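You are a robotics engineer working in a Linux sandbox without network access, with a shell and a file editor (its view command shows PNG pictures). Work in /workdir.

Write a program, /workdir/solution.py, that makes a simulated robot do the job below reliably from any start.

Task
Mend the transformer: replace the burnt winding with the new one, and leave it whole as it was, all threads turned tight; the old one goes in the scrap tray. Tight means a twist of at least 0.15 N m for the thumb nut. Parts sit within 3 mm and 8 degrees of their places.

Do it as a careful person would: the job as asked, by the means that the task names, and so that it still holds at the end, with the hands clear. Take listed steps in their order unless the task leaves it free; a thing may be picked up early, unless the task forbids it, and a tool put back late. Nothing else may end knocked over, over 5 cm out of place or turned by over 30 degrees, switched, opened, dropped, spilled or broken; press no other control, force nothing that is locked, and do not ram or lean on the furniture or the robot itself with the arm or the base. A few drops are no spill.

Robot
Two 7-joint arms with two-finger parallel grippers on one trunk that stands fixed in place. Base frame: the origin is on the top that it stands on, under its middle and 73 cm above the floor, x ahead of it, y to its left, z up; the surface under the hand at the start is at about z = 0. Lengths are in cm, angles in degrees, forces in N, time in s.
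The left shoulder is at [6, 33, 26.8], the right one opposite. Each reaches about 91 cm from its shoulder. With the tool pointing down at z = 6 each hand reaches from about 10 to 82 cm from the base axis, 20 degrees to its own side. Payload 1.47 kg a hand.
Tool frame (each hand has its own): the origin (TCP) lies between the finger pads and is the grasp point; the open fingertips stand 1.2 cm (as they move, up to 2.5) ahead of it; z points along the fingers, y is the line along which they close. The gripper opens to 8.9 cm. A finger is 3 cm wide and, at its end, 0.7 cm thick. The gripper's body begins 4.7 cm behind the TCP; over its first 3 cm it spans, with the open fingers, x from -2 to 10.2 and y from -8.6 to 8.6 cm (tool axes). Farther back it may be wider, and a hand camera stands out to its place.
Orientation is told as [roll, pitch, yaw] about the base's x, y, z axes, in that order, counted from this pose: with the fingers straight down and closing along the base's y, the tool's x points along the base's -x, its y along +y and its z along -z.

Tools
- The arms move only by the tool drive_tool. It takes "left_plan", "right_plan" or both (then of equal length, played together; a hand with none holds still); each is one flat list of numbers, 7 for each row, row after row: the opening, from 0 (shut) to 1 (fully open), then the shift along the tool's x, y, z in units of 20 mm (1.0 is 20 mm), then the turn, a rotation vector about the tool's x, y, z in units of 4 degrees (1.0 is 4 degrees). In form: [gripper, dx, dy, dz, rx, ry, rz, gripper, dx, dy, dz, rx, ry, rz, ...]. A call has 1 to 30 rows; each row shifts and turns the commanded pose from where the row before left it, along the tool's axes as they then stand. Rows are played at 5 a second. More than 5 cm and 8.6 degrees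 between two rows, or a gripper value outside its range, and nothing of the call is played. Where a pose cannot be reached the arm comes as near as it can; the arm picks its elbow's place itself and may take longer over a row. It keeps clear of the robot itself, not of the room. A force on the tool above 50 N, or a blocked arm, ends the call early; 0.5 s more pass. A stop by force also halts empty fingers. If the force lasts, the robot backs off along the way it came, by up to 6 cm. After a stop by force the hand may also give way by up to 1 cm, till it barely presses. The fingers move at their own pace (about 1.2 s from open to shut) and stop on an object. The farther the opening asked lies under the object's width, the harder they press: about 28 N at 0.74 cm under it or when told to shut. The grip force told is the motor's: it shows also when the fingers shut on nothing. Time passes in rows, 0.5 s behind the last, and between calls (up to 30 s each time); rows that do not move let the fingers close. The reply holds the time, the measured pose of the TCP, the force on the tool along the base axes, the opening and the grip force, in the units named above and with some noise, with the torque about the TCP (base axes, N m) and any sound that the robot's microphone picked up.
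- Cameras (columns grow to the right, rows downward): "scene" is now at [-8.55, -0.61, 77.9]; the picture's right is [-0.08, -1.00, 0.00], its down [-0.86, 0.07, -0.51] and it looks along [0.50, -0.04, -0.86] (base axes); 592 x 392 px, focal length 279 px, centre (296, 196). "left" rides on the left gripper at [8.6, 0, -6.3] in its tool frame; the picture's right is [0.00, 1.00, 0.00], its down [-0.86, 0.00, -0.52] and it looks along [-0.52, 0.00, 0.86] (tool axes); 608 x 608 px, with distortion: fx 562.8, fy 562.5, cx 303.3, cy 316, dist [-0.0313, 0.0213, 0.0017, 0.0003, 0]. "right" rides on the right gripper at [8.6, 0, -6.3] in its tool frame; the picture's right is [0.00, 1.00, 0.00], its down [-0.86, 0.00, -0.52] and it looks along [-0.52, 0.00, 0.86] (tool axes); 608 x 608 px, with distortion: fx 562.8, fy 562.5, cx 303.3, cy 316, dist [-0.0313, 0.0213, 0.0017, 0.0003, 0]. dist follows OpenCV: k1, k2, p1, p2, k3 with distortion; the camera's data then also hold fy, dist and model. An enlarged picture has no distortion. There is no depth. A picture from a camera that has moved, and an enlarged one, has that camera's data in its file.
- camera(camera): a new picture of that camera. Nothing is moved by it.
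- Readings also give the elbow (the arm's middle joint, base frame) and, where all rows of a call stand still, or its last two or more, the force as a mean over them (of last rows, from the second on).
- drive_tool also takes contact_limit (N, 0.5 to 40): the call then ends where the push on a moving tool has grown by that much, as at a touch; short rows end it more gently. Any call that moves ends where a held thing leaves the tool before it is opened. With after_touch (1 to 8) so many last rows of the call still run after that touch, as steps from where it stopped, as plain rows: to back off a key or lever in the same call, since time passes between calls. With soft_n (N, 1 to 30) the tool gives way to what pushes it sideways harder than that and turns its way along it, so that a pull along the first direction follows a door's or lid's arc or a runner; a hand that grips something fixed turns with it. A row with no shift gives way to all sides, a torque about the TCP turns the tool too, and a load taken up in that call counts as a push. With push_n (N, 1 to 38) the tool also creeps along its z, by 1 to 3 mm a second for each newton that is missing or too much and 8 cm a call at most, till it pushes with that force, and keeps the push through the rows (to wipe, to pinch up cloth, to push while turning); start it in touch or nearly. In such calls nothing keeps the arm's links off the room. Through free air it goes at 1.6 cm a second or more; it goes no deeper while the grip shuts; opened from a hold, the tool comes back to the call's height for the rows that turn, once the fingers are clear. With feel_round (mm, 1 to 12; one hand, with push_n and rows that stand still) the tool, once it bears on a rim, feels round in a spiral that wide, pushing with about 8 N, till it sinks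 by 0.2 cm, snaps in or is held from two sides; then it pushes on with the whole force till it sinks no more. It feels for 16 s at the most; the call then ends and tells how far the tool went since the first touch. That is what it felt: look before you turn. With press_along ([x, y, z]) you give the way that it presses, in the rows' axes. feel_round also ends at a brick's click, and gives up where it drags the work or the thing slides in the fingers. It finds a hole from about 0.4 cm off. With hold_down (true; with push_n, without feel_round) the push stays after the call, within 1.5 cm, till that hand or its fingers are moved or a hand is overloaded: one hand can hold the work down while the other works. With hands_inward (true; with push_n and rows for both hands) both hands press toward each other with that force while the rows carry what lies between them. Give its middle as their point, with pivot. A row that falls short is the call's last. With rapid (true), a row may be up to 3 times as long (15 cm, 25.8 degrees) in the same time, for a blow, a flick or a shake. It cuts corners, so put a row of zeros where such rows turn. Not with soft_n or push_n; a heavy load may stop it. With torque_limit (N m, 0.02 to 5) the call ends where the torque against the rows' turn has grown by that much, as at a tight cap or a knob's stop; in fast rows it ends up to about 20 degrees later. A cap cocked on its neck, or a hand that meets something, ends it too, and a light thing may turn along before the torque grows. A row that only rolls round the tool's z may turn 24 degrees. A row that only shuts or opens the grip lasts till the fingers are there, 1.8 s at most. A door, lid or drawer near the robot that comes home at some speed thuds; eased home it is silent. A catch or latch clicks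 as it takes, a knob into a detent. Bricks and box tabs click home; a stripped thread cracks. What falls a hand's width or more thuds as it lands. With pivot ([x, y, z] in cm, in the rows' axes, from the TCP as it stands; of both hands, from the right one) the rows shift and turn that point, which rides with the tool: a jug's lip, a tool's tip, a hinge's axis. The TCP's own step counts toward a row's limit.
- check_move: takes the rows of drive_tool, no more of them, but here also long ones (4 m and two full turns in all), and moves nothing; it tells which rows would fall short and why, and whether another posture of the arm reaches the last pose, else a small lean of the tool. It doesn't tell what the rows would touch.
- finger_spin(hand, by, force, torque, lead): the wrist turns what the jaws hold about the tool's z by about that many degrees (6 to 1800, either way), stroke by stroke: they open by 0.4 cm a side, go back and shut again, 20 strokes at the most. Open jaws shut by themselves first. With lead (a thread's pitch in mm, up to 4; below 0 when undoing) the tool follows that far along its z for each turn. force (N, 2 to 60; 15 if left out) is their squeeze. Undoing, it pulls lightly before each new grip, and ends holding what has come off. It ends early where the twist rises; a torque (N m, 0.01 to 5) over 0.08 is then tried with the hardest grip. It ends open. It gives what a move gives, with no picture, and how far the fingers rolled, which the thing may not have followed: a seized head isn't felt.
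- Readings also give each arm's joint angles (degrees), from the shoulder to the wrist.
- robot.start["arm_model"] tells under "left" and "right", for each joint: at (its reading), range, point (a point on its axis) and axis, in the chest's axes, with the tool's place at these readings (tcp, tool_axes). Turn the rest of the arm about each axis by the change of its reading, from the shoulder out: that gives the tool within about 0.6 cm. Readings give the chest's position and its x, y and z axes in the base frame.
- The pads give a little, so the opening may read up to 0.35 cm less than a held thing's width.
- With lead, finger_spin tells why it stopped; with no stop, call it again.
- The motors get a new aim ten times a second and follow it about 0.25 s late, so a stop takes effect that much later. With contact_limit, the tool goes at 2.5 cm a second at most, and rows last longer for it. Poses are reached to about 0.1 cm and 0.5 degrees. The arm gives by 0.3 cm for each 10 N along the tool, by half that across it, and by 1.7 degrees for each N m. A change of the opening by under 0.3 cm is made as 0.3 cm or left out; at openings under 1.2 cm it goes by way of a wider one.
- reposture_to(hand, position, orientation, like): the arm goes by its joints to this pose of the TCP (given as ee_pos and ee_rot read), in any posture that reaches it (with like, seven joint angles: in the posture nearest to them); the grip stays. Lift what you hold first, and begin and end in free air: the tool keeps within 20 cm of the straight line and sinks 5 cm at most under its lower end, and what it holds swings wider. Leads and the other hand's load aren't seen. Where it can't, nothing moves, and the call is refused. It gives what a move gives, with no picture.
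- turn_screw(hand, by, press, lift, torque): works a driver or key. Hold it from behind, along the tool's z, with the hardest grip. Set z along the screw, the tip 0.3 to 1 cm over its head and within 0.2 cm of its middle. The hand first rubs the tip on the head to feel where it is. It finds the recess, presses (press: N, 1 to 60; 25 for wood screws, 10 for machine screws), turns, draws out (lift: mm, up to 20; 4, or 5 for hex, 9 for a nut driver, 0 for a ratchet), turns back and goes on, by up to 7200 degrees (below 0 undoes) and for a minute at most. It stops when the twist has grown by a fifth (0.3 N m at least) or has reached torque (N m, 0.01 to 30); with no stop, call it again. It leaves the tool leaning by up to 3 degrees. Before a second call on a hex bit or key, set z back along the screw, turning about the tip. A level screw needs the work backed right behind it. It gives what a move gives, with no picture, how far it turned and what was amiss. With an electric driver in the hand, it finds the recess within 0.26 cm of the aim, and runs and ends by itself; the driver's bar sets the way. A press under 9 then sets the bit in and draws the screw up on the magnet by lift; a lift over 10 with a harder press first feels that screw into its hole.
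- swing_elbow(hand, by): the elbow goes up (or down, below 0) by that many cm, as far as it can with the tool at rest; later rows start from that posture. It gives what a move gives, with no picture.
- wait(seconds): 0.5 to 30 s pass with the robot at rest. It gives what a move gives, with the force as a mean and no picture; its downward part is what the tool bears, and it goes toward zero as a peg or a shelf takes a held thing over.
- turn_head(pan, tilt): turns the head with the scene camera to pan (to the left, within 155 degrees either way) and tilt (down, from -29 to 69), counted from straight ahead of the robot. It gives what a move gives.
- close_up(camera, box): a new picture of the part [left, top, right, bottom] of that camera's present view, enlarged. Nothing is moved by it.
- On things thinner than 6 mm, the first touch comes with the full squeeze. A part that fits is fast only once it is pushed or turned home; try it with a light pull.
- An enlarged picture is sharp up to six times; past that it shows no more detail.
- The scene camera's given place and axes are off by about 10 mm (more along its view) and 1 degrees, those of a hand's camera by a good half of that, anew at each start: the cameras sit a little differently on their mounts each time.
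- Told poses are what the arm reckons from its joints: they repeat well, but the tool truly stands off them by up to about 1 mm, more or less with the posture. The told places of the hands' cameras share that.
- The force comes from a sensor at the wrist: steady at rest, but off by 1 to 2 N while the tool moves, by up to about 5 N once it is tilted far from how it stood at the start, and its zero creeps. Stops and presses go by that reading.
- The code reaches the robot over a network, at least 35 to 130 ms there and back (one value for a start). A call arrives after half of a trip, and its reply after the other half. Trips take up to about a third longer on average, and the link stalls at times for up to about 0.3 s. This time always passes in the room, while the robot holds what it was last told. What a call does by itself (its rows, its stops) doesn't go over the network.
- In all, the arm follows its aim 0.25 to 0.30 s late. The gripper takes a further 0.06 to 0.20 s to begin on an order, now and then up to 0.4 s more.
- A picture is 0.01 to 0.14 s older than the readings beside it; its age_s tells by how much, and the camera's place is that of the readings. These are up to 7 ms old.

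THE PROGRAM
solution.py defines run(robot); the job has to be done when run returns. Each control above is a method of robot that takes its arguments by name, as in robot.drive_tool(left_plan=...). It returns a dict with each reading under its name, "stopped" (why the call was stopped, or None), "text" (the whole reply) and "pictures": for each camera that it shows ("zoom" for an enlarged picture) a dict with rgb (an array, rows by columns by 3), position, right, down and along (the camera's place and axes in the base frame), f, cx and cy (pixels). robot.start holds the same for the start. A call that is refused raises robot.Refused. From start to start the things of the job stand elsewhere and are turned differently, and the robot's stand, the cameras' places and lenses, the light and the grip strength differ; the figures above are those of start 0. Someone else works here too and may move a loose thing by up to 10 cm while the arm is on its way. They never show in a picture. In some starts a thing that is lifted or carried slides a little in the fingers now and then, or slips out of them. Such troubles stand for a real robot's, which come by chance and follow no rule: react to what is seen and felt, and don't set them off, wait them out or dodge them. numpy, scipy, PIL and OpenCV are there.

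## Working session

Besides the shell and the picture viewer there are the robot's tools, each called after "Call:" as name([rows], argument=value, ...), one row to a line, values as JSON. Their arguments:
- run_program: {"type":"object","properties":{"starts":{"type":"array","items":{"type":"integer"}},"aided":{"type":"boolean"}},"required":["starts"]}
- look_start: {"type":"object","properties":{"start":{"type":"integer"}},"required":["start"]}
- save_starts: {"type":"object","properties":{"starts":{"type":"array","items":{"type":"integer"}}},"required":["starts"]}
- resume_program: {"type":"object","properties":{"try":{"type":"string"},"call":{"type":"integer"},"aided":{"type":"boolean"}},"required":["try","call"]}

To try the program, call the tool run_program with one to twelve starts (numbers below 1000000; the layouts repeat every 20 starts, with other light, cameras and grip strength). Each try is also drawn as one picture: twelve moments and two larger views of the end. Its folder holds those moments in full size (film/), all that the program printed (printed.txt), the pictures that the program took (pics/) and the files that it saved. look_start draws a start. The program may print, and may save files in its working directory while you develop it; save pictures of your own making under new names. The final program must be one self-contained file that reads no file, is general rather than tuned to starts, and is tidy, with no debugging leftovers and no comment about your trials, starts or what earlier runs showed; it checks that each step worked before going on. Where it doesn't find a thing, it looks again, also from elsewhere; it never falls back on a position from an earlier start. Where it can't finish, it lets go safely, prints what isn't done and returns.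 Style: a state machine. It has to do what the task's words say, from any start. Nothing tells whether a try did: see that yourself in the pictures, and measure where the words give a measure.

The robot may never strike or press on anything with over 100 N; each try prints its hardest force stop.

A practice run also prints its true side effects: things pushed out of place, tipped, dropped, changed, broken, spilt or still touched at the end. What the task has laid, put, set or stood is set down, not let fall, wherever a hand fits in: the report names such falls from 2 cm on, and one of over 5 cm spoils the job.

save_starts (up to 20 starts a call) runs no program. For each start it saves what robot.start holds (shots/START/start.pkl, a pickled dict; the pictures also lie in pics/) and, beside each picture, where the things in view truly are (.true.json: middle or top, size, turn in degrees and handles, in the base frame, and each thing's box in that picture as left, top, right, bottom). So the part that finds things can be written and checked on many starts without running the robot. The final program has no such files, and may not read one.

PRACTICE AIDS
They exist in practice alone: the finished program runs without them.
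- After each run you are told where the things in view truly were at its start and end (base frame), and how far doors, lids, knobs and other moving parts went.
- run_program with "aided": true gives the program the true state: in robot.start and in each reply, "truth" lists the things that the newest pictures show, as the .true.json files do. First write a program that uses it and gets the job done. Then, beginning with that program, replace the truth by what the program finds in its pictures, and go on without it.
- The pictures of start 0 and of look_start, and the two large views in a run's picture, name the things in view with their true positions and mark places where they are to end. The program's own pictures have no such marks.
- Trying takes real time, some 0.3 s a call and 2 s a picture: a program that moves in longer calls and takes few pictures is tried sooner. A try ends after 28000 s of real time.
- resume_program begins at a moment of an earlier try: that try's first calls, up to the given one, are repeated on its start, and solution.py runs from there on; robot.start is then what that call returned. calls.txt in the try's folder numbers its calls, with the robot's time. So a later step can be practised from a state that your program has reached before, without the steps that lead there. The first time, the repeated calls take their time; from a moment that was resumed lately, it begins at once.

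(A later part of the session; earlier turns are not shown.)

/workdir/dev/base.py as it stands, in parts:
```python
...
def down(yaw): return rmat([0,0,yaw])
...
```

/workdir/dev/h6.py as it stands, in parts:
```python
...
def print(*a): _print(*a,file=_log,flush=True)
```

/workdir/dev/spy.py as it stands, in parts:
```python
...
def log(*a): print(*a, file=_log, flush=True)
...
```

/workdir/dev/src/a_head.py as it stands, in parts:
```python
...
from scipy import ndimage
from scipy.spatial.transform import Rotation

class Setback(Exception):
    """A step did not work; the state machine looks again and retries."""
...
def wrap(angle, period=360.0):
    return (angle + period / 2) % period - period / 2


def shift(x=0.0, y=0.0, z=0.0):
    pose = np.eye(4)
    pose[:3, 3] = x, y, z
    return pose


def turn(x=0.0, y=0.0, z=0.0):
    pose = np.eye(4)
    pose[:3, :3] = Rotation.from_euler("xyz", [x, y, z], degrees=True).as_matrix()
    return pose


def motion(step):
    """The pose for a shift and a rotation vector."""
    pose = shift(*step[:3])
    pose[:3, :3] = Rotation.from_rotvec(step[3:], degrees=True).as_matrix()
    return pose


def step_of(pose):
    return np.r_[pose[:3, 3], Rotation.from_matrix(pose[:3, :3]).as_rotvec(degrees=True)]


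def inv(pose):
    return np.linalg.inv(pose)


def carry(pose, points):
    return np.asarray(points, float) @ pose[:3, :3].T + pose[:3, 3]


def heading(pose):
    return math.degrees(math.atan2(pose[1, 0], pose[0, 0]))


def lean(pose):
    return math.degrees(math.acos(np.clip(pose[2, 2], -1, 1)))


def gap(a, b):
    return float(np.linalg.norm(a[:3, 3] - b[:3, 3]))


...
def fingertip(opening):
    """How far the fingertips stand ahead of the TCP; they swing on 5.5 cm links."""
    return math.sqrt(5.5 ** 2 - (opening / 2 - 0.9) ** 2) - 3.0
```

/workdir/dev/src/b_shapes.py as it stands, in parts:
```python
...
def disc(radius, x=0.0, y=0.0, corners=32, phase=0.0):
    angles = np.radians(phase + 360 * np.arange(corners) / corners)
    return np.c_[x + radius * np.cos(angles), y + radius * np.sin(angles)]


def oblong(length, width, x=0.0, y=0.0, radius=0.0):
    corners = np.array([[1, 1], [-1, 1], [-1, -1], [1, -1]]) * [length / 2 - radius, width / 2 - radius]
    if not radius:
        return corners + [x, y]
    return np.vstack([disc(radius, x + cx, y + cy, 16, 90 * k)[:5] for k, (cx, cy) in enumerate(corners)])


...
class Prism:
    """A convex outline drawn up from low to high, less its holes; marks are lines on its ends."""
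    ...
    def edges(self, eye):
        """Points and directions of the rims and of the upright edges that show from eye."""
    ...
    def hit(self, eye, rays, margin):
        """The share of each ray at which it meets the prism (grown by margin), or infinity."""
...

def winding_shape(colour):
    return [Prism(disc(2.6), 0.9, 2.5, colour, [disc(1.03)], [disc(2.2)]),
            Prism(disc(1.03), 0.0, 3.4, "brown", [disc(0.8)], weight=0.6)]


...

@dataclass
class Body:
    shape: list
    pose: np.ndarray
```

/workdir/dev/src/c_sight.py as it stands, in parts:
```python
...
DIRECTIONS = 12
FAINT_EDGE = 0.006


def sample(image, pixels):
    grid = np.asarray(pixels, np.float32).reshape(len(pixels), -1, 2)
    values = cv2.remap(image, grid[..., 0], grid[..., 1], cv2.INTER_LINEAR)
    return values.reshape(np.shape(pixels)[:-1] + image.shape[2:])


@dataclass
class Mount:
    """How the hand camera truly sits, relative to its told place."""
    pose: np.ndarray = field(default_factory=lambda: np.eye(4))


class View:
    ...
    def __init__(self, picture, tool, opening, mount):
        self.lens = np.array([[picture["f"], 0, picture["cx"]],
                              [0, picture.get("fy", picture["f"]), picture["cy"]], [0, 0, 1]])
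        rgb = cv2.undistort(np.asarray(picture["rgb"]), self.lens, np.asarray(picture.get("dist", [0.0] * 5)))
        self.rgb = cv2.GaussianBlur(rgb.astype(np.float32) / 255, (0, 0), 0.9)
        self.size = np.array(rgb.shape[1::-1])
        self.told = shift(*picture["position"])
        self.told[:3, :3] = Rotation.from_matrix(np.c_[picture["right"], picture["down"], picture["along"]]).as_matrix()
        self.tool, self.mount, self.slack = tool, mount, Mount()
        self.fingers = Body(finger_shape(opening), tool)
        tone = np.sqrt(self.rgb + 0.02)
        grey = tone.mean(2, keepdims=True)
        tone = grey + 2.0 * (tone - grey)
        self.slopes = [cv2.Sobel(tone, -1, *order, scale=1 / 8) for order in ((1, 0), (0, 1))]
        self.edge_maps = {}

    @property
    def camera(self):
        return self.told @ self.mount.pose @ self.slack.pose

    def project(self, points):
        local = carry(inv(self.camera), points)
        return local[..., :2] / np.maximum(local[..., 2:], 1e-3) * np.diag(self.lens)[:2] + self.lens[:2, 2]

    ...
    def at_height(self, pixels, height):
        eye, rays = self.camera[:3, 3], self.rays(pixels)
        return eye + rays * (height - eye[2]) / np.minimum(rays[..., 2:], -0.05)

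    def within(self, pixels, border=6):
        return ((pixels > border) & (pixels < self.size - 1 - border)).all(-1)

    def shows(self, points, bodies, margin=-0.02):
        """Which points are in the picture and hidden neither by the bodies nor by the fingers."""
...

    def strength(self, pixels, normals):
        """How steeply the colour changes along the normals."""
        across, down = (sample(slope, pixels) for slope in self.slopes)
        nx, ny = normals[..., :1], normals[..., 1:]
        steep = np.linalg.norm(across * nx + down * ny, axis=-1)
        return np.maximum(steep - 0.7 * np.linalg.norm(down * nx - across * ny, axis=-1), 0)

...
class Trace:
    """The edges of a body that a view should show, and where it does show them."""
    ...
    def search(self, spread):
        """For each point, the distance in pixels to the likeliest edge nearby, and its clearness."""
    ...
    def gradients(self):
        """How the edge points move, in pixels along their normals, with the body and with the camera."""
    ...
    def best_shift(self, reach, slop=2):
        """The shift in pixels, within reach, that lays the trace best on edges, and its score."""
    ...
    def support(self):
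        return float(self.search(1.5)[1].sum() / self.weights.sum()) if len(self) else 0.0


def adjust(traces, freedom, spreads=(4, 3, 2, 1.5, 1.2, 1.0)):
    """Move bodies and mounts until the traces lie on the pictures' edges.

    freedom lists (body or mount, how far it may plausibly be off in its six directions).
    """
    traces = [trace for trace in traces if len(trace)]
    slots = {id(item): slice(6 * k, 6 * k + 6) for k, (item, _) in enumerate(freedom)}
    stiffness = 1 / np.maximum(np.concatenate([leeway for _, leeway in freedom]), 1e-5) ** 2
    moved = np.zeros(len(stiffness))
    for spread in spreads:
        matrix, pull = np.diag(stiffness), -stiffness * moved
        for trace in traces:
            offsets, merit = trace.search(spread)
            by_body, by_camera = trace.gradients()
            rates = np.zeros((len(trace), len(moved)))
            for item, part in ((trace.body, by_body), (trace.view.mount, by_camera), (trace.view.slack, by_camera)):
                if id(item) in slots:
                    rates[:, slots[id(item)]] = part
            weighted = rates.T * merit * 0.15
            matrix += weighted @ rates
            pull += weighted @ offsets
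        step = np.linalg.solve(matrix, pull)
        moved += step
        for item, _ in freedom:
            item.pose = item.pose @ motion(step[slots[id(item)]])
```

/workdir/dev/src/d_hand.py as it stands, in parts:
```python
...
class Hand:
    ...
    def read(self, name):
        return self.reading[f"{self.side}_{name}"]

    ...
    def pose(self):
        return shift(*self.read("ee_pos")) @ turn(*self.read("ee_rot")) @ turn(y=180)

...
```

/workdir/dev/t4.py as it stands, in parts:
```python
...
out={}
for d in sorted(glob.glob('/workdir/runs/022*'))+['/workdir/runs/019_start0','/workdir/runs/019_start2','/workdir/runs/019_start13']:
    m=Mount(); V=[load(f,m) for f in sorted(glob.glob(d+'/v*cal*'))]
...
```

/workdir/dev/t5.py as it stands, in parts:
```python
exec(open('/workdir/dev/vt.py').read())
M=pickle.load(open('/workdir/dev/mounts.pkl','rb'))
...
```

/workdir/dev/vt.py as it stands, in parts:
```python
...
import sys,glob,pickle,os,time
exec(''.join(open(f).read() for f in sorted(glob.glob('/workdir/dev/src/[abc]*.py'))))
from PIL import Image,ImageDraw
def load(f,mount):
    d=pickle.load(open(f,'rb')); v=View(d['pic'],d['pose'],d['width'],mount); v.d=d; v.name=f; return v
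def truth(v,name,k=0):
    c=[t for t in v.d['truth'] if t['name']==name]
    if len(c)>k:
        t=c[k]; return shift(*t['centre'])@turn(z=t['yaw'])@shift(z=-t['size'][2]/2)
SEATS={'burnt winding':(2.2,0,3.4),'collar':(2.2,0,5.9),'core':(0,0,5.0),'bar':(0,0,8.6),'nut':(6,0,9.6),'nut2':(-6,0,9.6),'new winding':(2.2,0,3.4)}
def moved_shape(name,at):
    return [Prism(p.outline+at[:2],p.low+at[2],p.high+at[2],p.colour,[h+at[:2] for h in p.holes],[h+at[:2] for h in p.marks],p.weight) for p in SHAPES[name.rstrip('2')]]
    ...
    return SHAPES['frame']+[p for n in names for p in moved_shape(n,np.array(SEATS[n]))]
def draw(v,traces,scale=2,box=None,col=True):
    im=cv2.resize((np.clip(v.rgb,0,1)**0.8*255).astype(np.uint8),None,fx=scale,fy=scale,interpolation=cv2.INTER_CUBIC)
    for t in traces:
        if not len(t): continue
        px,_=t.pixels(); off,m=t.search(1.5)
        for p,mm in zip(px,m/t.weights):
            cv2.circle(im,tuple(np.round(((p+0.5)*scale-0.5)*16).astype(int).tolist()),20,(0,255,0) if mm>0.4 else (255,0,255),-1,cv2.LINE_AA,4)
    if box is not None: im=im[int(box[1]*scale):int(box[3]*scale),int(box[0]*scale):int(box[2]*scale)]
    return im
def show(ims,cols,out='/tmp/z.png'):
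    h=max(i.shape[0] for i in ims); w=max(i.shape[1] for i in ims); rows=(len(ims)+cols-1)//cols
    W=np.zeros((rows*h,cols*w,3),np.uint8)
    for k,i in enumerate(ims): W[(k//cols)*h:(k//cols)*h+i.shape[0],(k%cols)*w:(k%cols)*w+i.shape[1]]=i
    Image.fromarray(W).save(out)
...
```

```bash
cd /workdir && python3 - <<'E'
s=open('dev/src/b_shapes.py').read()
i=s.index("def winding_shape(colour):")
s=s[:i].rstrip()+'''

    def moved(self, offset, weight):
        outline, *lines = (line + offset[:2] for line in (self.outline, *self.holes, *self.marks))
        return Prism(outline, self.low + offset[2], self.high + offset[2], self.colour,
                     lines[:len(self.holes)], lines[len(self.holes):], self.weight * weight)


@dataclass(eq=False)
class Body:
    shape: list
    pose: np.ndarray

    def distance(self, points):
        local = carry(inv(self.pose), points)
        return np.min([prism.distance(local) for prism in self.shape], 0)

    def skin(self, spacing):
        return carry(self.pose, np.vstack([prism.skin(spacing) for prism in self.shape]))

    def corners(self):
        return carry(self.pose, np.vstack([prism.corners for prism in self.shape]))


def finger_shape(opening):
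    """Both fingers in the tool's frame."""
    tip = fingertip(opening)
    return [Prism(oblong(3.0, thickness, 0, side * (opening + thickness) / 2), -5.0, tip - back)
            for side in (1, -1) for thickness, back in ((0.72, 0.0), (1.3, 1.4), (2.8, 4.2))]


def gripper_shape(opening):
    """Fingers, links, camera and body, each with the room that it passes through on its way down."""
    return [*(Prism(prism.outline, -60.0, prism.high) for prism in finger_shape(opening)),
            Prism(oblong(4.0, max(11.0, opening + 8.4)), -60.0, -4.7),
            Prism(oblong(8.2, 4.4, 6.1), -60.0, -4.7),
            Prism(disc(4.2, corners=8), -60.0, -7.7)]


# ---------------------------------------------------------------- the things of the job

@dataclass
class Kind:
    """A sort of thing, with its origin under its middle. The first prism is the one that tells it."""
    shape: list
    period: float = 0.0     # the turn after which it looks the same, 0 if round
    width: float = 0.0      # between the fingers
    hold: float = 0.0       # the fingertips' height above its foot
    rim: float = 0.0        # how far above its seat it meets what it goes onto
    falls: tuple = ()       # the turns about its x by which it may lie over


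def winding_kind(colour):
    return Kind([Prism(disc(2.6), 0.9, 2.5, colour, [disc(1.03)], [disc(2.2)]),
                 Prism(disc(1.03), 0.0, 3.4, "brown", [disc(0.8)], weight=0.6)],
                width=5.2, hold=0.9, rim=1.55, falls=(45, 90))


STUD, LEG, STUD_TOP = 6.0, 2.2, 10.6
FRAME = Kind([Prism(oblong(15.0, 6.8), 1.55, 2.0, "brown"),
              Prism(oblong(16.95, 10.85), 0.0, 1.55, weight=0.3),
              Prism(oblong(6.15, 1.75), 2.0, 3.4, "dark", weight=0.3),
              Prism(disc(1.4, -LEG), 3.75, 6.45, "brown", [disc(1.03, -LEG)]),
              Prism(disc(1.03, -LEG), 3.4, 6.8, "brown", [disc(0.78, -LEG)]),
              *[Prism(disc(0.7, x), 3.4, 4.95, "dark", weight=0.5) for x in (LEG, -LEG)],
              *[Prism(disc(0.555, x, corners=6, phase=30), 2.0, 8.6) for x in (STUD, -STUD)],
              *[Prism(disc(0.3, x), 8.6, STUD_TOP - 0.05) for x in (STUD, -STUD)]], period=360)
TRAY = Kind([Prism(oblong(9.6, 12.6, radius=0.8), 0.0, 0.4, "red", weight=0.0),
             Prism(oblong(10.0, 13.0, radius=1.0), 0.0, 2.5, "red", [oblong(9.4, 12.4, radius=0.7)])], period=180)
NUT = Kind([Prism(disc(1.272), 0.4, 1.4, "brass", [disc(0.305)]),
            Prism(disc(0.6), 0.0, 0.4, "brass", [disc(0.305)], weight=0.5)],
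           width=2.55, hold=0.3, rim=1.0, falls=(30, 90, 180))
BAR = Kind([Prism(oblong(14.4, 2.0), 0.0, 1.0, "silver", [disc(0.385, STUD), disc(0.385, -STUD)])],
           period=180, width=2.0, hold=0.15, rim=2.0, falls=(90,))
CORE = Kind([Prism(oblong(6.15, 1.76), 2.22, 3.55, "dark"),
             *[Prism(disc(0.69, x), 0.0, 2.22, "dark") for x in (LEG, -LEG)]],
            period=180, width=1.8, hold=2.3, rim=1.8, falls=(90, 180))
COLLAR = Kind([Prism(disc(2.405), 0.0, 0.8, "red", [disc(1.16)])], width=4.8, hold=0.15, rim=0.9)
BURNT_WINDING, NEW_WINDING = winding_kind("dark"), winding_kind("cream")


'''
open('dev/src/b_shapes.py','w').write(s)

s=open('dev/src/c_sight.py').read()
s=s.replace('''FAINT_EDGE = 0.006

''','''FAINT_EDGE = 0.006
FEWEST_POINTS = 25
# The least and the most warmth, greenness and lightness of each colour, counted from the bench's.
COLOURS = {
    "bench": ((-0.09, -0.03, -1.3), (0.09, 0.03, 0.7)),
    "brown": ((0.7, -0.18, -9.0), (1.9, 0.14, 0.15)),
    "red": ((0.75, -9.0, -9.0), (9.0, -0.2, 9.0)),
    "brass": ((0.7, 0.12, -9.0), (9.0, 9.0, 9.0)),
    "cream": ((0.3, 0.0, -0.35), (1.05, 0.2, 9.0)),
    "silver": ((0.25, -0.06, -0.55), (0.55, 0.04, 9.0)),
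    "dark": ((0.2, -0.25, -9.0), (1.1, 0.1, -0.55)),
}
GLINTING = ("brass", "cream", "silver")

''')
s=s.replace('''@dataclass
class Mount:
    """How the hand camera truly sits, relative to its told place."""
    pose: np.ndarray = field(default_factory=lambda: np.eye(4))
''','''def commonest_tint(views):
    tints = np.vstack([view.tint[::6, ::6].reshape(-1, 3) for view in views])
    tint = np.median(tints, 0)
    for radius in (0.2, 0.1, 0.05):
        apart = np.linalg.norm(tints[:, :2] - tint[:2], axis=1)
        tint = np.median(tints[apart <= max(radius, apart.min())], 0)
    return tint


@dataclass
class Mount:
    """How the hand camera truly sits, relative to its told place, and how it sees the bench."""
    pose: np.ndarray = field(default_factory=lambda: np.eye(4))
    bench: np.ndarray = field(default_factory=lambda: np.zeros(3))
''')
s=s.replace('''        self.edge_maps = {}
''','''        red, green, blue = np.moveaxis(np.log(self.rgb + 0.03), 2, 0)
        self.tint = np.dstack([red - blue, green - (red + blue) / 2, (red + green + blue) / 3])
        self.edge_maps = {}
''')
s=s.replace('''    def strength(self, pixels, normals):''','''    def mask(self, colour):
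        low, high = (np.add(bound, self.mount.bench) for bound in COLOURS[colour])
        mask = ((self.tint > low) & (self.tint < high)).all(2)
        return (mask | (self.rgb.min(2) > 0.92) if colour in GLINTING else mask).astype(np.float32)

    def spots(self, prism, count):
        """The points over the bench where the picture holds most of the prism's colour."""
        middle = self.at_height(self.size / 2, prism.high)
        span = np.ptp(prism.outline, axis=0).min() * self.scale(middle)
        density = ndimage.gaussian_filter(self.mask(prism.colour)[::3, ::3], span / 7)
        peaks = np.argwhere((density == ndimage.maximum_filter(density, max(3, int(span / 3)))) & (density > 0.1))
        peaks = peaks[np.argsort(-density[tuple(peaks.T)])[:count]]
        return self.at_height(3.0 * peaks[:, ::-1], prism.high)

    def likeness(self, body, others):
        """The share of the body's visible faces that has the colour it should."""
        corners = np.clip(self.project(body.corners()), 0, self.size)
        low, high = corners.min(0), corners.max(0)
        pixels = np.mgrid[low[0]:high[0]:40j, low[1]:high[1]:40j].reshape(2, -1).T
        back = inv(body.pose)
        eye, rays = carry(back, self.camera[:3, 3]), self.rays(pixels) @ back[:3, :3].T
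        depths = np.array([prism.hit(eye, rays, -0.08) for prism in body.shape])
        met = np.isfinite(depths.min(0))
        met[met] = self.shows(carry(body.pose, eye + rays[met] * depths.min(0)[met, None]), others, 0.1)
        colours = np.array([prism.colour or "" for prism in body.shape])[depths.argmin(0)]
        matches = [sample(self.mask(colour), pixels[met & (colours == colour)])
                   for colour in set(colours[met]) - {""}]
        return float(np.concatenate(matches).mean()) if matches else 0.0

    def strength(self, pixels, normals):''')
s=s.replace('''    def within(self, pixels, border=6):''','''    def scale(self, point):
        """Pixels to the cm at that point."""
        return self.lens[0, 0] / np.linalg.norm(point - self.camera[:3, 3])

    def within(self, pixels, border=6):''')
i=s.index("def adjust(")
s=s[:i]+'''def adjust(traces, freedom, spreads=(4, 3, 2, 1.5, 1.2, 1.0)):
    """Move bodies and mounts until the traces lie on the pictures' edges.

    freedom lists (body or mount, how far it may plausibly be off in six directions, the axes of these).
    """
    slots = {id(item): slice(6 * k, 6 * k + 6) for k, (item, _, _) in enumerate(freedom)}
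    stiffness = np.zeros((6 * len(freedom),) * 2)
    for item, leeway, axes in freedom:
        local = inv(axes) @ item.pose
        to_axes = np.kron(np.eye(2), local[:3, :3])
        to_axes[:3, 3:] = np.radians(np.cross(local[:3, 3], local[:3, :3].T).T)
        stiffness[slots[id(item)], slots[id(item)]] = to_axes.T / np.maximum(leeway, 1e-3) ** 2 @ to_axes
    moved = np.zeros(len(stiffness))
    for spread in spreads:
        matrix, pull = stiffness.copy(), -stiffness @ moved
        for trace in filter(len, traces):
            offsets, merit = trace.search(spread)
            by_body, by_camera = trace.gradients()
            rates = np.zeros((len(trace), len(moved)))
            for item, part in ((trace.body, by_body), (trace.view.mount, by_camera), (trace.view.slack, by_camera)):
                if id(item) in slots:
                    rates[:, slots[id(item)]] = part
            weighted = rates.T * merit * 0.15
            matrix += weighted @ rates
            pull += weighted @ offsets
        step = np.linalg.solve(matrix, pull)
        moved += step
        for item, _, _ in freedom:
            item.pose = item.pose @ motion(step[slots[id(item)]])


def rating(body, view, others):
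    """How well the picture bears the body out, in edges and in colour, from 0 to 1."""
    trace = Trace(body, view, others)
    if len(trace) < FEWEST_POINTS:
        return 0.0
    return trace.support() * min(1.0, view.likeness(body, others) / 0.6)


def snap(shape, guesses, reach, view, others):
    """The guessed pose, shifted level by up to reach, whose edges suit the picture best."""
    best, best_score = guesses[0], 0.0
    for guess in guesses:
        trace = Trace(Body(shape, guess), view, others)
        if len(trace) < FEWEST_POINTS:
            continue
        middle = carry(guess, trace.points.mean(0))
        pixel_reach = reach * view.scale(middle)
        offset, score = trace.best_shift(pixel_reach, 2 if pixel_reach < 40 else 4)
        score *= len(trace) / (len(trace) + FEWEST_POINTS)
        if score > best_score:
            best = shift(*(view.at_height(view.project(middle) + offset, middle[2]) - middle)) @ guess
            best_score = score
    return best


def fit(shape, guesses, reach, view, others, leeway, axes=None):
    """The pose near one of the guesses at which the picture shows the shape, and its rating."""
    body = Body(shape, snap(shape, guesses, reach, view, others) if reach else guesses[0])
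    for spreads in ((6, 4, 3, 2), (2, 1.5, 1.2, 1.0)):
        adjust([Trace(body, view, others)], [(body, leeway, shift(*body.pose[:3, 3]) if axes is None else axes)],
               spreads)
    return body.pose, rating(body, view, others)


'''
open('dev/src/c_sight.py','w').write(s)

s=open('dev/vt.py').read()
i=s.index("def moved_shape"); j=s.index("def draw(")
s=s[:i]+'''KINDS={'burnt winding':BURNT_WINDING,'collar':COLLAR,'core':CORE,'bar':BAR,'nut':NUT,'nut2':NUT,'new winding':NEW_WINDING}
def whole(names=('burnt winding','collar','core','bar','nut','nut2')):
    return FRAME.shape+[p.moved(np.array(SEATS[n]),0.5) for n in names for p in KINDS[n].shape]
'''+s[j:]
open('dev/vt.py','w').write(s)
E
cat > dev/t6.py <<'E'
exec(open('/workdir/dev/vt.py').read())
M=pickle.load(open('/workdir/dev/mounts.pkl','rb'))
def seek(kind,shape,view,others,count,leeway):
    found=[]
    size=np.ptp(kind.shape[0].outline,axis=0)
    for p in view.spots(kind.shape[0],count):
        g=[shift(p[0],p[1])@turn(z=y) for y in np.arange(0,kind.period or 1,10)]
        found.append(fit(shape,g,0.3*size.max()+.5,view,others,leeway))
    return found
for d,mp in list(M.items())[int(sys.argv[1])::2]:
    m=Mount(); V=[load(f,m) for f in sorted(glob.glob(d+'/v*survey*'))]; m.bench=commonest_tint(V)
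    T={n:next(t for t in (truth(v,n) for v in V) if t is not None) for n in ('transformer frame','new winding','scrap tray')}
    for n,kind,shape in (('transformer frame',FRAME,whole()),('new winding',NEW_WINDING,NEW_WINDING.shape),('scrap tray',TRAY,TRAY.shape)):
        t0=time.time(); good=[];bad=[]
        m.pose=np.eye(4) if kind is FRAME else mp
        for v in V:
            for P,r in seek(kind,shape,v,[],3 if kind is FRAME else 6,[1,1,1,1,1,5] if kind is FRAME else [1,1,.1,.3,.3,5]):
                e=gap(P,T[n]); a=abs(wrap(heading(P)-heading(T[n]),kind.period or 1))
                (good if e<2.5 and a<6 else bad).append((round(r,2),round(e,1),round(a)))
        print(d[-7:],n[:8],round(time.time()-t0),[g[0] for g in sorted(good)[::-1]],sorted(bad)[::-1][:2])
E
export OMP_NUM_THREADS=1; (python3 dev/t6.py 0 > /tmp/o0 2>&1 &  python3 dev/t6.py 1 > /tmp/o1 2>&1; wait); cat /tmp/o0 /tmp/o1
```

```text
start23 transfor 9 [0.83, 0.82, 0.82, 0.8, 0.8] [(0.25, 63.2, 177), (0.21, 14.3, 14)]
start23 new wind 2 [0.93, 0.93, 0.89, 0.88, 0.84] [(0.58, 18.8, 0), (0.55, 36.3, 0)]
start23 scrap tr 1 [0.76, 0.76, 0.74, 0.72, 0.71] [(0.08, 17.9, 11), (0.06, 18.9, 11)]
start25 transfor 9 [0.82, 0.81, 0.81, 0.8, 0.8] [(0.34, 67.6, 3), (0.33, 60.6, 1)]
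start25 new wind 1 [0.93, 0.93, 0.89, 0.16] [(0.55, 27.8, 0), (0.55, 27.6, 0)]
start25 scrap tr 1 [0.96, 0.76, 0.72, 0.69, 0.65] [(0.06, 23.9, 86)]
start28 transfor 8 [0.82, 0.82, 0.8, 0.8] [(0.3, 67.9, 175), (0.3, 61.4, 6)]
start28 new wind 1 [0.93, 0.92, 0.91, 0.46, 0.24] [(0.34, 53.3, 0), (0.34, 53.2, 0)]
start28 scrap tr 1 [0.93, 0.9, 0.81, 0.24] [(0.29, 10.5, 76), (0.06, 22.4, 59)]
start31 transfor 9 [0.83, 0.82, 0.81, 0.8, 0.8] [(0.53, 23.4, 179), (0.26, 59.7, 179)]
start31 new wind 1 [0.96, 0.92, 0.91, 0.89, 0.86] [(0.57, 31.2, 0), (0.57, 29.0, 0)]
start31 scrap tr 0 [0.85, 0.59, 0.58, 0.58, 0.46] [(0.05, 23.7, 37)]
start36 transfor 12 [0.87, 0.83, 0.82, 0.82, 0.76, 0.76, 0.63] [(0.19, 20.6, 178), (0.18, 20.1, 2)]
start36 new wind 1 [0.96, 0.92, 0.9, 0.81] [(0.62, 14.8, 0), (0.42, 42.5, 0)]
start36 scrap tr 0 [0.9, 0.82, 0.69, 0.66] [(0.06, 21.5, 19), (0.06, 21.3, 19)]
start38 transfor 12 [0.92, 0.81, 0.77, 0.5, 0.5] [(0.64, 54.9, 90), (0.26, 58.7, 180)]
start38 new wind 2 [0.92, 0.92, 0.9, 0.9, 0.51] [(0.59, 17.5, 0), (0.5, 14.9, 0)]
start38 scrap tr 0 [0.84, 0.83, 0.69, 0.62] [(0.05, 31.6, 81)]
_start0 transfor 12 [0.84, 0.82, 0.02] [(0.51, 39.7, 11), (0.44, 0.8, 178)]
_start0 new wind 2 [0.92, 0.85] [(0.55, 40.5, 0), (0.52, 44.7, 0)]
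_start0 scrap tr 1 [0.78, 0.63, 0.54] [(0.19, 2.5, 2), (0.17, 32.9, 14)]
start13 transfor 13 [0.87, 0.85, 0.83, 0.82] [(0.19, 18.3, 171), (0.19, 17.5, 8)]
start13 new wind 2 [0.9, 0.89] [(0.55, 44.0, 0), (0.52, 55.7, 0)]
start13 scrap tr 0 [0.79, 0.74, 0.69] [(0.03, 53.9, 32)]
start24 transfor 10 [0.82, 0.81, 0.8, 0.79] [(0.76, 0.3, 179), (0.51, 1.2, 179)]
start24 new wind 2 [0.91, 0.9, 0.86, 0.8, 0.74] [(0.63, 40.0, 0), (0.6, 41.1, 0)]
start24 scrap tr 1 [0.94, 0.84, 0.72, 0.6, 0.21] [(0.08, 17.6, 67), (0.05, 17.2, 67)]
start27 transfor 13 [0.88, 0.85, 0.84] [(0.57, 1.1, 180), (0.19, 22.9, 1)]
start27 new wind 2 [0.94] [(0.61, 53.5, 0), (0.39, 46.0, 0)]
start27 scrap tr 0 [0.75, 0.71] [(0.09, 29.2, 76), (0.06, 60.2, 80)]
start29 transfor 11 [0.85, 0.85, 0.85, 0.82, 0.82, 0.62] [(0.55, 3.1, 0), (0.32, 44.2, 78)]
start29 new wind 1 [0.95, 0.92, 0.92, 0.86] [(0.64, 20.6, 0), (0.5, 20.6, 0)]
start29 scrap tr 0 [0.71, 0.64, 0.63] [(0.12, 27.7, 86), (0.07, 25.7, 85)]
start34 transfor 11 [0.89, 0.81, 0.67] [(0.35, 61.4, 0), (0.26, 55.4, 89)]
start34 new wind 1 [0.89, 0.87] [(0.41, 41.7, 0), (0.39, 39.6, 0)]
start34 scrap tr 0 [0.87, 0.73, 0.72, 0.7, 0.59] [(0.04, 32.5, 83)]
start37 transfor 13 [0.84, 0.84, 0.82, 0.82, 0.82, 0.8] [(0.45, 25.8, 169), (0.25, 27.3, 1)]
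start37 new wind 1 [0.93, 0.91, 0.89] [(0.6, 44.8, 0), (0.42, 52.5, 0)]
start37 scrap tr 1 [0.84, 0.73, 0.62, 0.48] [(0.13, 20.1, 17), (0.04, 48.1, 27)]
start39 transfor 13 [0.87, 0.84, 0.84, 0.83, 0.68, 0.39] [(0.39, 62.2, 5), (0.22, 30.9, 178)]
start39 new wind 2 [0.93, 0.92, 0.87] [(0.6, 25.3, 0), (0.4, 38.5, 0)]
start39 scrap tr 1 [0.67, 0.66] [(0.88, 2.2, 90), (0.49, 0.3, 7)]
_start2 transfor 9 [0.81, 0.78, 0.76] [(0.41, 61.2, 1), (0.34, 22.0, 9)]
_start2 new wind 1 [0.94, 0.93, 0.93, 0.89] [(0.32, 48.3, 0), (0.32, 26.0, 0)]
_start2 scrap tr 1 [0.93, 0.83, 0.74, 0.7, 0.68] [(0.06, 30.8, 78), (0.05, 30.7, 78)]
```

```bash
cd /workdir && cat > dev/src/e_scene.py <<'E'
# ---------------------------------------------------------------- what is known of the bench

TALLEST = 28.0
SEEN = 0.55
ON_BENCH = (1.0, 1.0, 0.08, 0.3, 0.3, 5.0)


@dataclass(eq=False)
class Thing:
    name: str
    kind: Kind
    place: str                  # "frame", "bench", "tray", "hand" or "lost"
    seat: tuple = None          # where it belongs on the frame
    pose: np.ndarray = None     # where it is, or was last seen
    thread: float = 0.0         # how far a nut stands above its seat
    tight: bool = False

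    @property
    def shape(self):
        return self.kind.shape

    @property
    def body(self):
        return Body(self.shape, self.pose)


def resting(kind, roll):
    """The pose in which the kind lies on the bench when turned over by roll, its middle on the z axis."""
    corners = Body(kind.shape, turn(x=roll)).corners()
    middle = Body(kind.shape[:1], turn(x=roll)).corners().mean(0)
    return shift(-middle[0], -middle[1], -corners[:, 2].min()) @ turn(x=roll)


def swung(pose, angles):
    """The pose turned about the upright through it by each of the angles."""
    return [shift(*pose[:3, 3]) @ turn(z=angle) @ shift(*-pose[:3, 3]) @ pose for angle in angles]


class Scene:
    """The things of the job, and for every other spot of the bench how high something may stand there."""

    def __init__(self):
        self.mount = Mount()
        self.frame, self.tray = Thing("transformer", FRAME, "lost"), Thing("scrap tray", TRAY, "lost")
        self.burnt = Thing("burnt winding", BURNT_WINDING, "frame", (LEG, 0, 3.4))
        self.new = Thing("new winding", NEW_WINDING, "lost", (LEG, 0, 3.4))
        self.cover = [Thing("collar", COLLAR, "frame", (LEG, 0, 5.9)),
                      Thing("upper core", CORE, "frame", (0, 0, 5.0)),
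                      Thing("clamp bar", BAR, "frame", (0, 0, 8.6)),
                      Thing("first thumb nut", NUT, "frame", (STUD, 0, 9.6)),
                      Thing("second thumb nut", NUT, "frame", (-STUD, 0, 9.6))]
        self.parts = [self.burnt, self.new, *self.cover]
        self.cells = np.mgrid[-25:75.0, -75:55.0].transpose(1, 2, 0)
        self.heights = np.full(self.cells.shape[:2], TALLEST)

    def seat(self, part):
        return self.frame.pose @ shift(*part.seat) @ shift(z=part.thread)

    def assembly(self, without=None):
        """The shape of the frame with the parts that are on it."""
        return FRAME.shape + [prism.moved(np.add(part.seat, (0, 0, part.thread)), 0.5) for part in self.parts
                              if part.place == "frame" and part is not without for prism in part.shape]

    def bodies(self, without=None):
        bodies = [thing.body for thing in (self.tray, *self.parts)
                  if thing.place in ("bench", "tray", "hand") and thing is not without]
        if self.frame.place == "bench" and self.frame is not without:
            bodies.append(Body(self.assembly(without), self.frame.pose))
        return bodies

    def shape_of(self, thing):
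        return self.assembly() if thing is self.frame else thing.shape

    def carve(self, view):
        """Nothing stands where the camera looks through to the bare bench."""
        bare = cv2.erode(cv2.medianBlur(view.mask("bench"), 5), np.ones((5, 5)))
        for level in np.arange(0.0, TALLEST, 1.5):
            pixels = view.project(np.dstack([self.cells, np.full(self.heights.shape, level)]))
            free = view.within(pixels) & (sample(bare, pixels) > 0.5)
            self.heights[free] = np.minimum(self.heights[free], level)

    def explain(self, thing):
        """The bench under a thing that was found holds nothing else."""
        outline = cv2.convexHull(thing.body.corners()[:, :2].astype(np.float32))[:, 0].astype(float)
        self.heights[Prism(outline, -9, 9).distance(self.floor()).reshape(self.heights.shape) < 1.5] = 0

    def floor(self):
        return np.dstack([self.cells, np.zeros(self.heights.shape)]).reshape(-1, 3)

    def obstacles(self, without=None):
        """Points on top of all that the gripper has to keep off."""
        heights = ndimage.maximum_filter(self.heights, footprint=ndimage.generate_binary_structure(2, 1))
        unknown = np.dstack([self.cells, heights])[heights > 0]
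        return np.vstack([unknown, *(body.skin(0.6) for body in self.bodies(without))])

    def candidates(self, thing, views):
        """Poses at which the views seem to show the thing, the likeliest first."""
        kind, shape, others = thing.kind, self.shape_of(thing), self.bodies(thing)
        span = np.ptp(kind.shape[0].outline, axis=0).max()
        leeway = (1, 1, 1, 1, 1, 5) if thing is self.frame else ON_BENCH
        found = []
        for view in views:
            for point in view.spots(kind.shape[0], 3 if thing is self.frame else 8):
                for roll in (0, *kind.falls):
                    period = 360 if roll % 180 else kind.period or 1
                    guesses = [shift(*point[:2]) @ turn(z=yaw) @ resting(kind, roll)
                               for yaw in np.arange(0, period, 10 if span > 8 else 20)]
                    pose, merit = fit(shape, guesses, 0.3 * span + 0.5, view, others, leeway)
                    found.append((merit * view.within(view.project(Body(shape, pose).corners())).mean(), pose))
        return [pose for merit, pose in sorted(found, key=lambda pair: -pair[0]) if merit > SEEN]

    def calibrate(self, views):
        """Work out the camera's mount and the frame's pose from views all round the frame."""
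        frame = Body(self.assembly(), shift(*self.frame.pose[:2, 3]) @ turn(z=heading(self.frame.pose)))
        marks = np.array([[x, y, z] for x in (-7, 7) for y, z in ((-4, 2), (4, 2), (0, 10))], float)
        sightings = []
        for view in views:
            pose, merit = fit(frame.shape, swung(frame.pose, (0, -4, 4)), 4.0, view, [], (1, 1, 1, 2, 2, 3))
            if merit > SEEN:
                sightings.append((view, view.project(carry(pose, marks))))
        if len(sightings) < 5:
            raise Setback("the transformer is not seen from enough sides")
        start = frame.pose

        def misfit(values):
            self.mount.pose, frame.pose = motion(values[:6]), start @ shift(*values[6:8]) @ turn(z=values[8])
            return np.concatenate([values[:6], *((view.project(carry(frame.pose, marks)) - pixels).ravel()
                                                 for view, pixels in sightings)])

        misfit(least_squares(misfit, np.zeros(9), loss="soft_l1").x)
        views = [view for view, _ in sightings]
        for spreads in ((3, 2), (1.5, 1.2, 1.0, 1.0)):
            adjust([Trace(frame, view, []) for view in views],
                   [(self.mount, [0.5] * 6, self.mount.pose), (frame, (1, 1, 0, 0, 0, 2), frame.pose),
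                    *((view.slack, [0.05] * 6, view.slack.pose) for view in views)], spreads)
        if np.median([rating(frame, view, []) for view in views]) < 0.65:
            raise Setback("the views of the transformer do not agree")
        self.frame.pose = frame.pose


E
sed -i 's/^from scipy.spatial.transform import Rotation/from scipy.optimize import least_squares\nfrom scipy.spatial.transform import Rotation/' dev/src/a_head.py
sed -i "s#\[abc\]\*.py#[abce]*.py#" dev/vt.py
cat > dev/t7.py <<'E'
exec(open('/workdir/dev/vt.py').read())
D=sorted(glob.glob('/workdir/runs/022*'))+['/workdir/runs/019_start0','/workdir/runs/019_start2','/workdir/runs/019_start13']
out={}
for d in D[int(sys.argv[1])::2]:
    S=Scene(); V=[load(f,S.mount) for f in sorted(glob.glob(d+'/v*'))]; S.mount.bench=commonest_tint(V[:5])
    T={n:next(t for t in (truth(v,n) for v in V) if t is not None) for n in ('transformer frame','new winding','scrap tray')}
    S.frame.pose=T['transformer frame']@shift(1.2,-1)@turn(z=2); t0=time.time()
    S.calibrate(V); S.frame.place='bench'; t1=time.time()
    for v in V: S.carve(v)
    t2=time.time()
    S.tray.pose=S.candidates(S.tray,V[:5])[0]; S.tray.place='bench'
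    S.new.pose=S.candidates(S.new,V[:5])[0]; S.new.place='bench'
    for t in (S.frame,S.tray,S.new): S.explain(t)
    print(d[-7:],step_of(S.mount.pose),step_of(inv(T['transformer frame'])@S.frame.pose)[[0,1,5]],(S.tray.pose-T['scrap tray'])[:3,3],round(wrap(heading(S.tray.pose)-heading(T['scrap tray']),180),1),(S.new.pose-T['new winding'])[:3,3],round(lean(S.new.pose)),np.round([t1-t0,t2-t1,time.time()-t2],1))
    im=cv2.applyColorMap((S.heights/28*255).astype(np.uint8),cv2.COLORMAP_JET)[...,::-1].copy(); im[S.heights==0]=0
    im=cv2.resize(im[::-1,::-1],None,fx=3,fy=3,interpolation=cv2.INTER_NEAREST)
    for b in S.bodies():
        for p in b.skin(0.6): cv2.circle(im,(int((54.5-p[1])*3),int((74.5-p[0])*3)),0,(255,255,255))
    cv2.putText(im,d[-7:],(2,14),0,0.5,(255,255,255)); out[d]=(im,S.mount.pose,S.heights)
pickle.dump(out,open(f'/tmp/m{sys.argv[1]}.pkl','wb'))
E
export OMP_NUM_THREADS=1; (python3 dev/t7.py 0 > /tmp/o0 2>&1 &  python3 dev/t7.py 1 > /tmp/o1 2>&1; wait); cat /tmp/o0 /tmp/o1; python3 - <<'E'
exec(open('/workdir/dev/vt.py').read())
o={**pickle.load(open('/tmp/m0.pkl','rb')),**pickle.load(open('/tmp/m1.pkl','rb'))}
show([v[0] for v in o.values()],4); pickle.dump({k:v[1] for k,v in o.items()},open('/workdir/dev/mounts.pkl','wb'))
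E
```

```text
start23 [ 0.005 -0.434 -0.063 -0.603 -0.537  0.009] [-0.005 -0.054  0.082] [-0.124 -0.036 -0.001] 0.4 [0.018 0.033 0.041] 0 [ 5.3  0.2 11.5]
start25 [-0.201  0.042  0.42   0.366  0.663 -0.182] [-0.001 -0.08   0.041] [-0.054  0.009  0.017] -0.1 [-0.066  0.001  0.036] 0 [4.7 0.2 9.8]
start28 [-0.106 -0.522 -1.148  0.508 -0.775  0.56 ] [ 0.029 -0.109  0.027] [-0.051 -0.041  0.043] -0.1 [-0.094 -0.079  0.041] 0 [4.8 0.2 7.8]
start31 [-0.37   0.053 -0.624 -0.197  0.481 -0.139] [-0.007 -0.064 -0.107] [-0.238  0.003 -0.211] 1.2 [-0.103  0.041  0.022] 0 [5.1 0.2 9.2]
start36 [-0.095  0.289  0.694  0.518  0.089  0.672] [ 0.13   0.11  -0.122] [ 0.052 -0.186 -0.028] 0.3 [ 0.103 -0.202  0.041] 0 [5.3 0.2 9.6]
start38 [ 0.381  0.458  0.256  0.197 -0.196 -0.038] [ 0.085  0.028 -0.069] [-0.046 -0.182 -0.044] -0.3 [ 0.025 -0.097  0.051] 0 [ 4.4  0.2 14.2]
_start0 [-0.448  0.041  0.24  -0.124  0.255 -0.153] [ 0.056 -0.032  0.028] [ 0.007 -0.16  -0.005] 0.5 [-0.072 -0.042  0.03 ] 0 [ 5.3  0.2 13.2]
start13 [-0.456  0.009 -1.292  0.027  0.385  0.538] [-0.057  0.06  -0.057] [ 0.045 -0.032 -0.05 ] -0.1 [0.118 0.081 0.046] 0 [ 5.3  0.2 14.2]
start24 [-0.445 -0.436 -0.223 -0.216  0.483  0.666] [0.007 0.123 0.101] [0.178 0.01  0.009] -0.0 [ 0.069 -0.009  0.036] 0 [ 5.8  0.2 11.8]
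start27 [-0.065 -0.016  0.089 -0.314  0.261 -0.039] [ 0.098 -0.039 -0.051] [-0.115 -0.175 -0.011] 0.4 [-0.146 -0.094  0.013] 0 [ 5.2  0.2 12.7]
start29 [-0.136 -0.397  0.904  0.25  -0.662 -0.329] [-0.036  0.117  0.074] [0.119 0.139 0.058] -0.3 [0.103 0.017 0.022] 0 [ 5.5  0.2 10.8]
start34 [-0.136 -0.458 -1.109 -0.117 -0.102 -0.056] [ 0.031  0.084 -0.044] [ 0.045 -0.161 -0.051] 0.3 [ 0.009 -0.054  0.024] 0 [ 4.6  0.2 10.3]
start37 [-0.014  0.107  0.802  0.085  0.008 -0.229] [ 0.022 -0.09  -0.017] [-0.068 -0.037  0.039] 0.0 [-0.126 -0.027  0.022] 0 [ 5.4  0.2 10.7]
start39 [ 0.059  0.089  0.313 -0.687  0.35  -0.316] [-0.028  0.05   0.03 ] [-0.086 -0.018 -0.163] -0.4 [ 0.09  -0.028  0.027] 0 [ 5.1  0.2 13.4]
_start2 [-0.87  -0.196  0.675  0.073 -0.277 -0.026] [ 0.139 -0.092 -0.077] [-0.181 -0.118  0.062] -0.2 [-0.146 -0.098  0.041] 0 [4.2 0.2 9.2]
```

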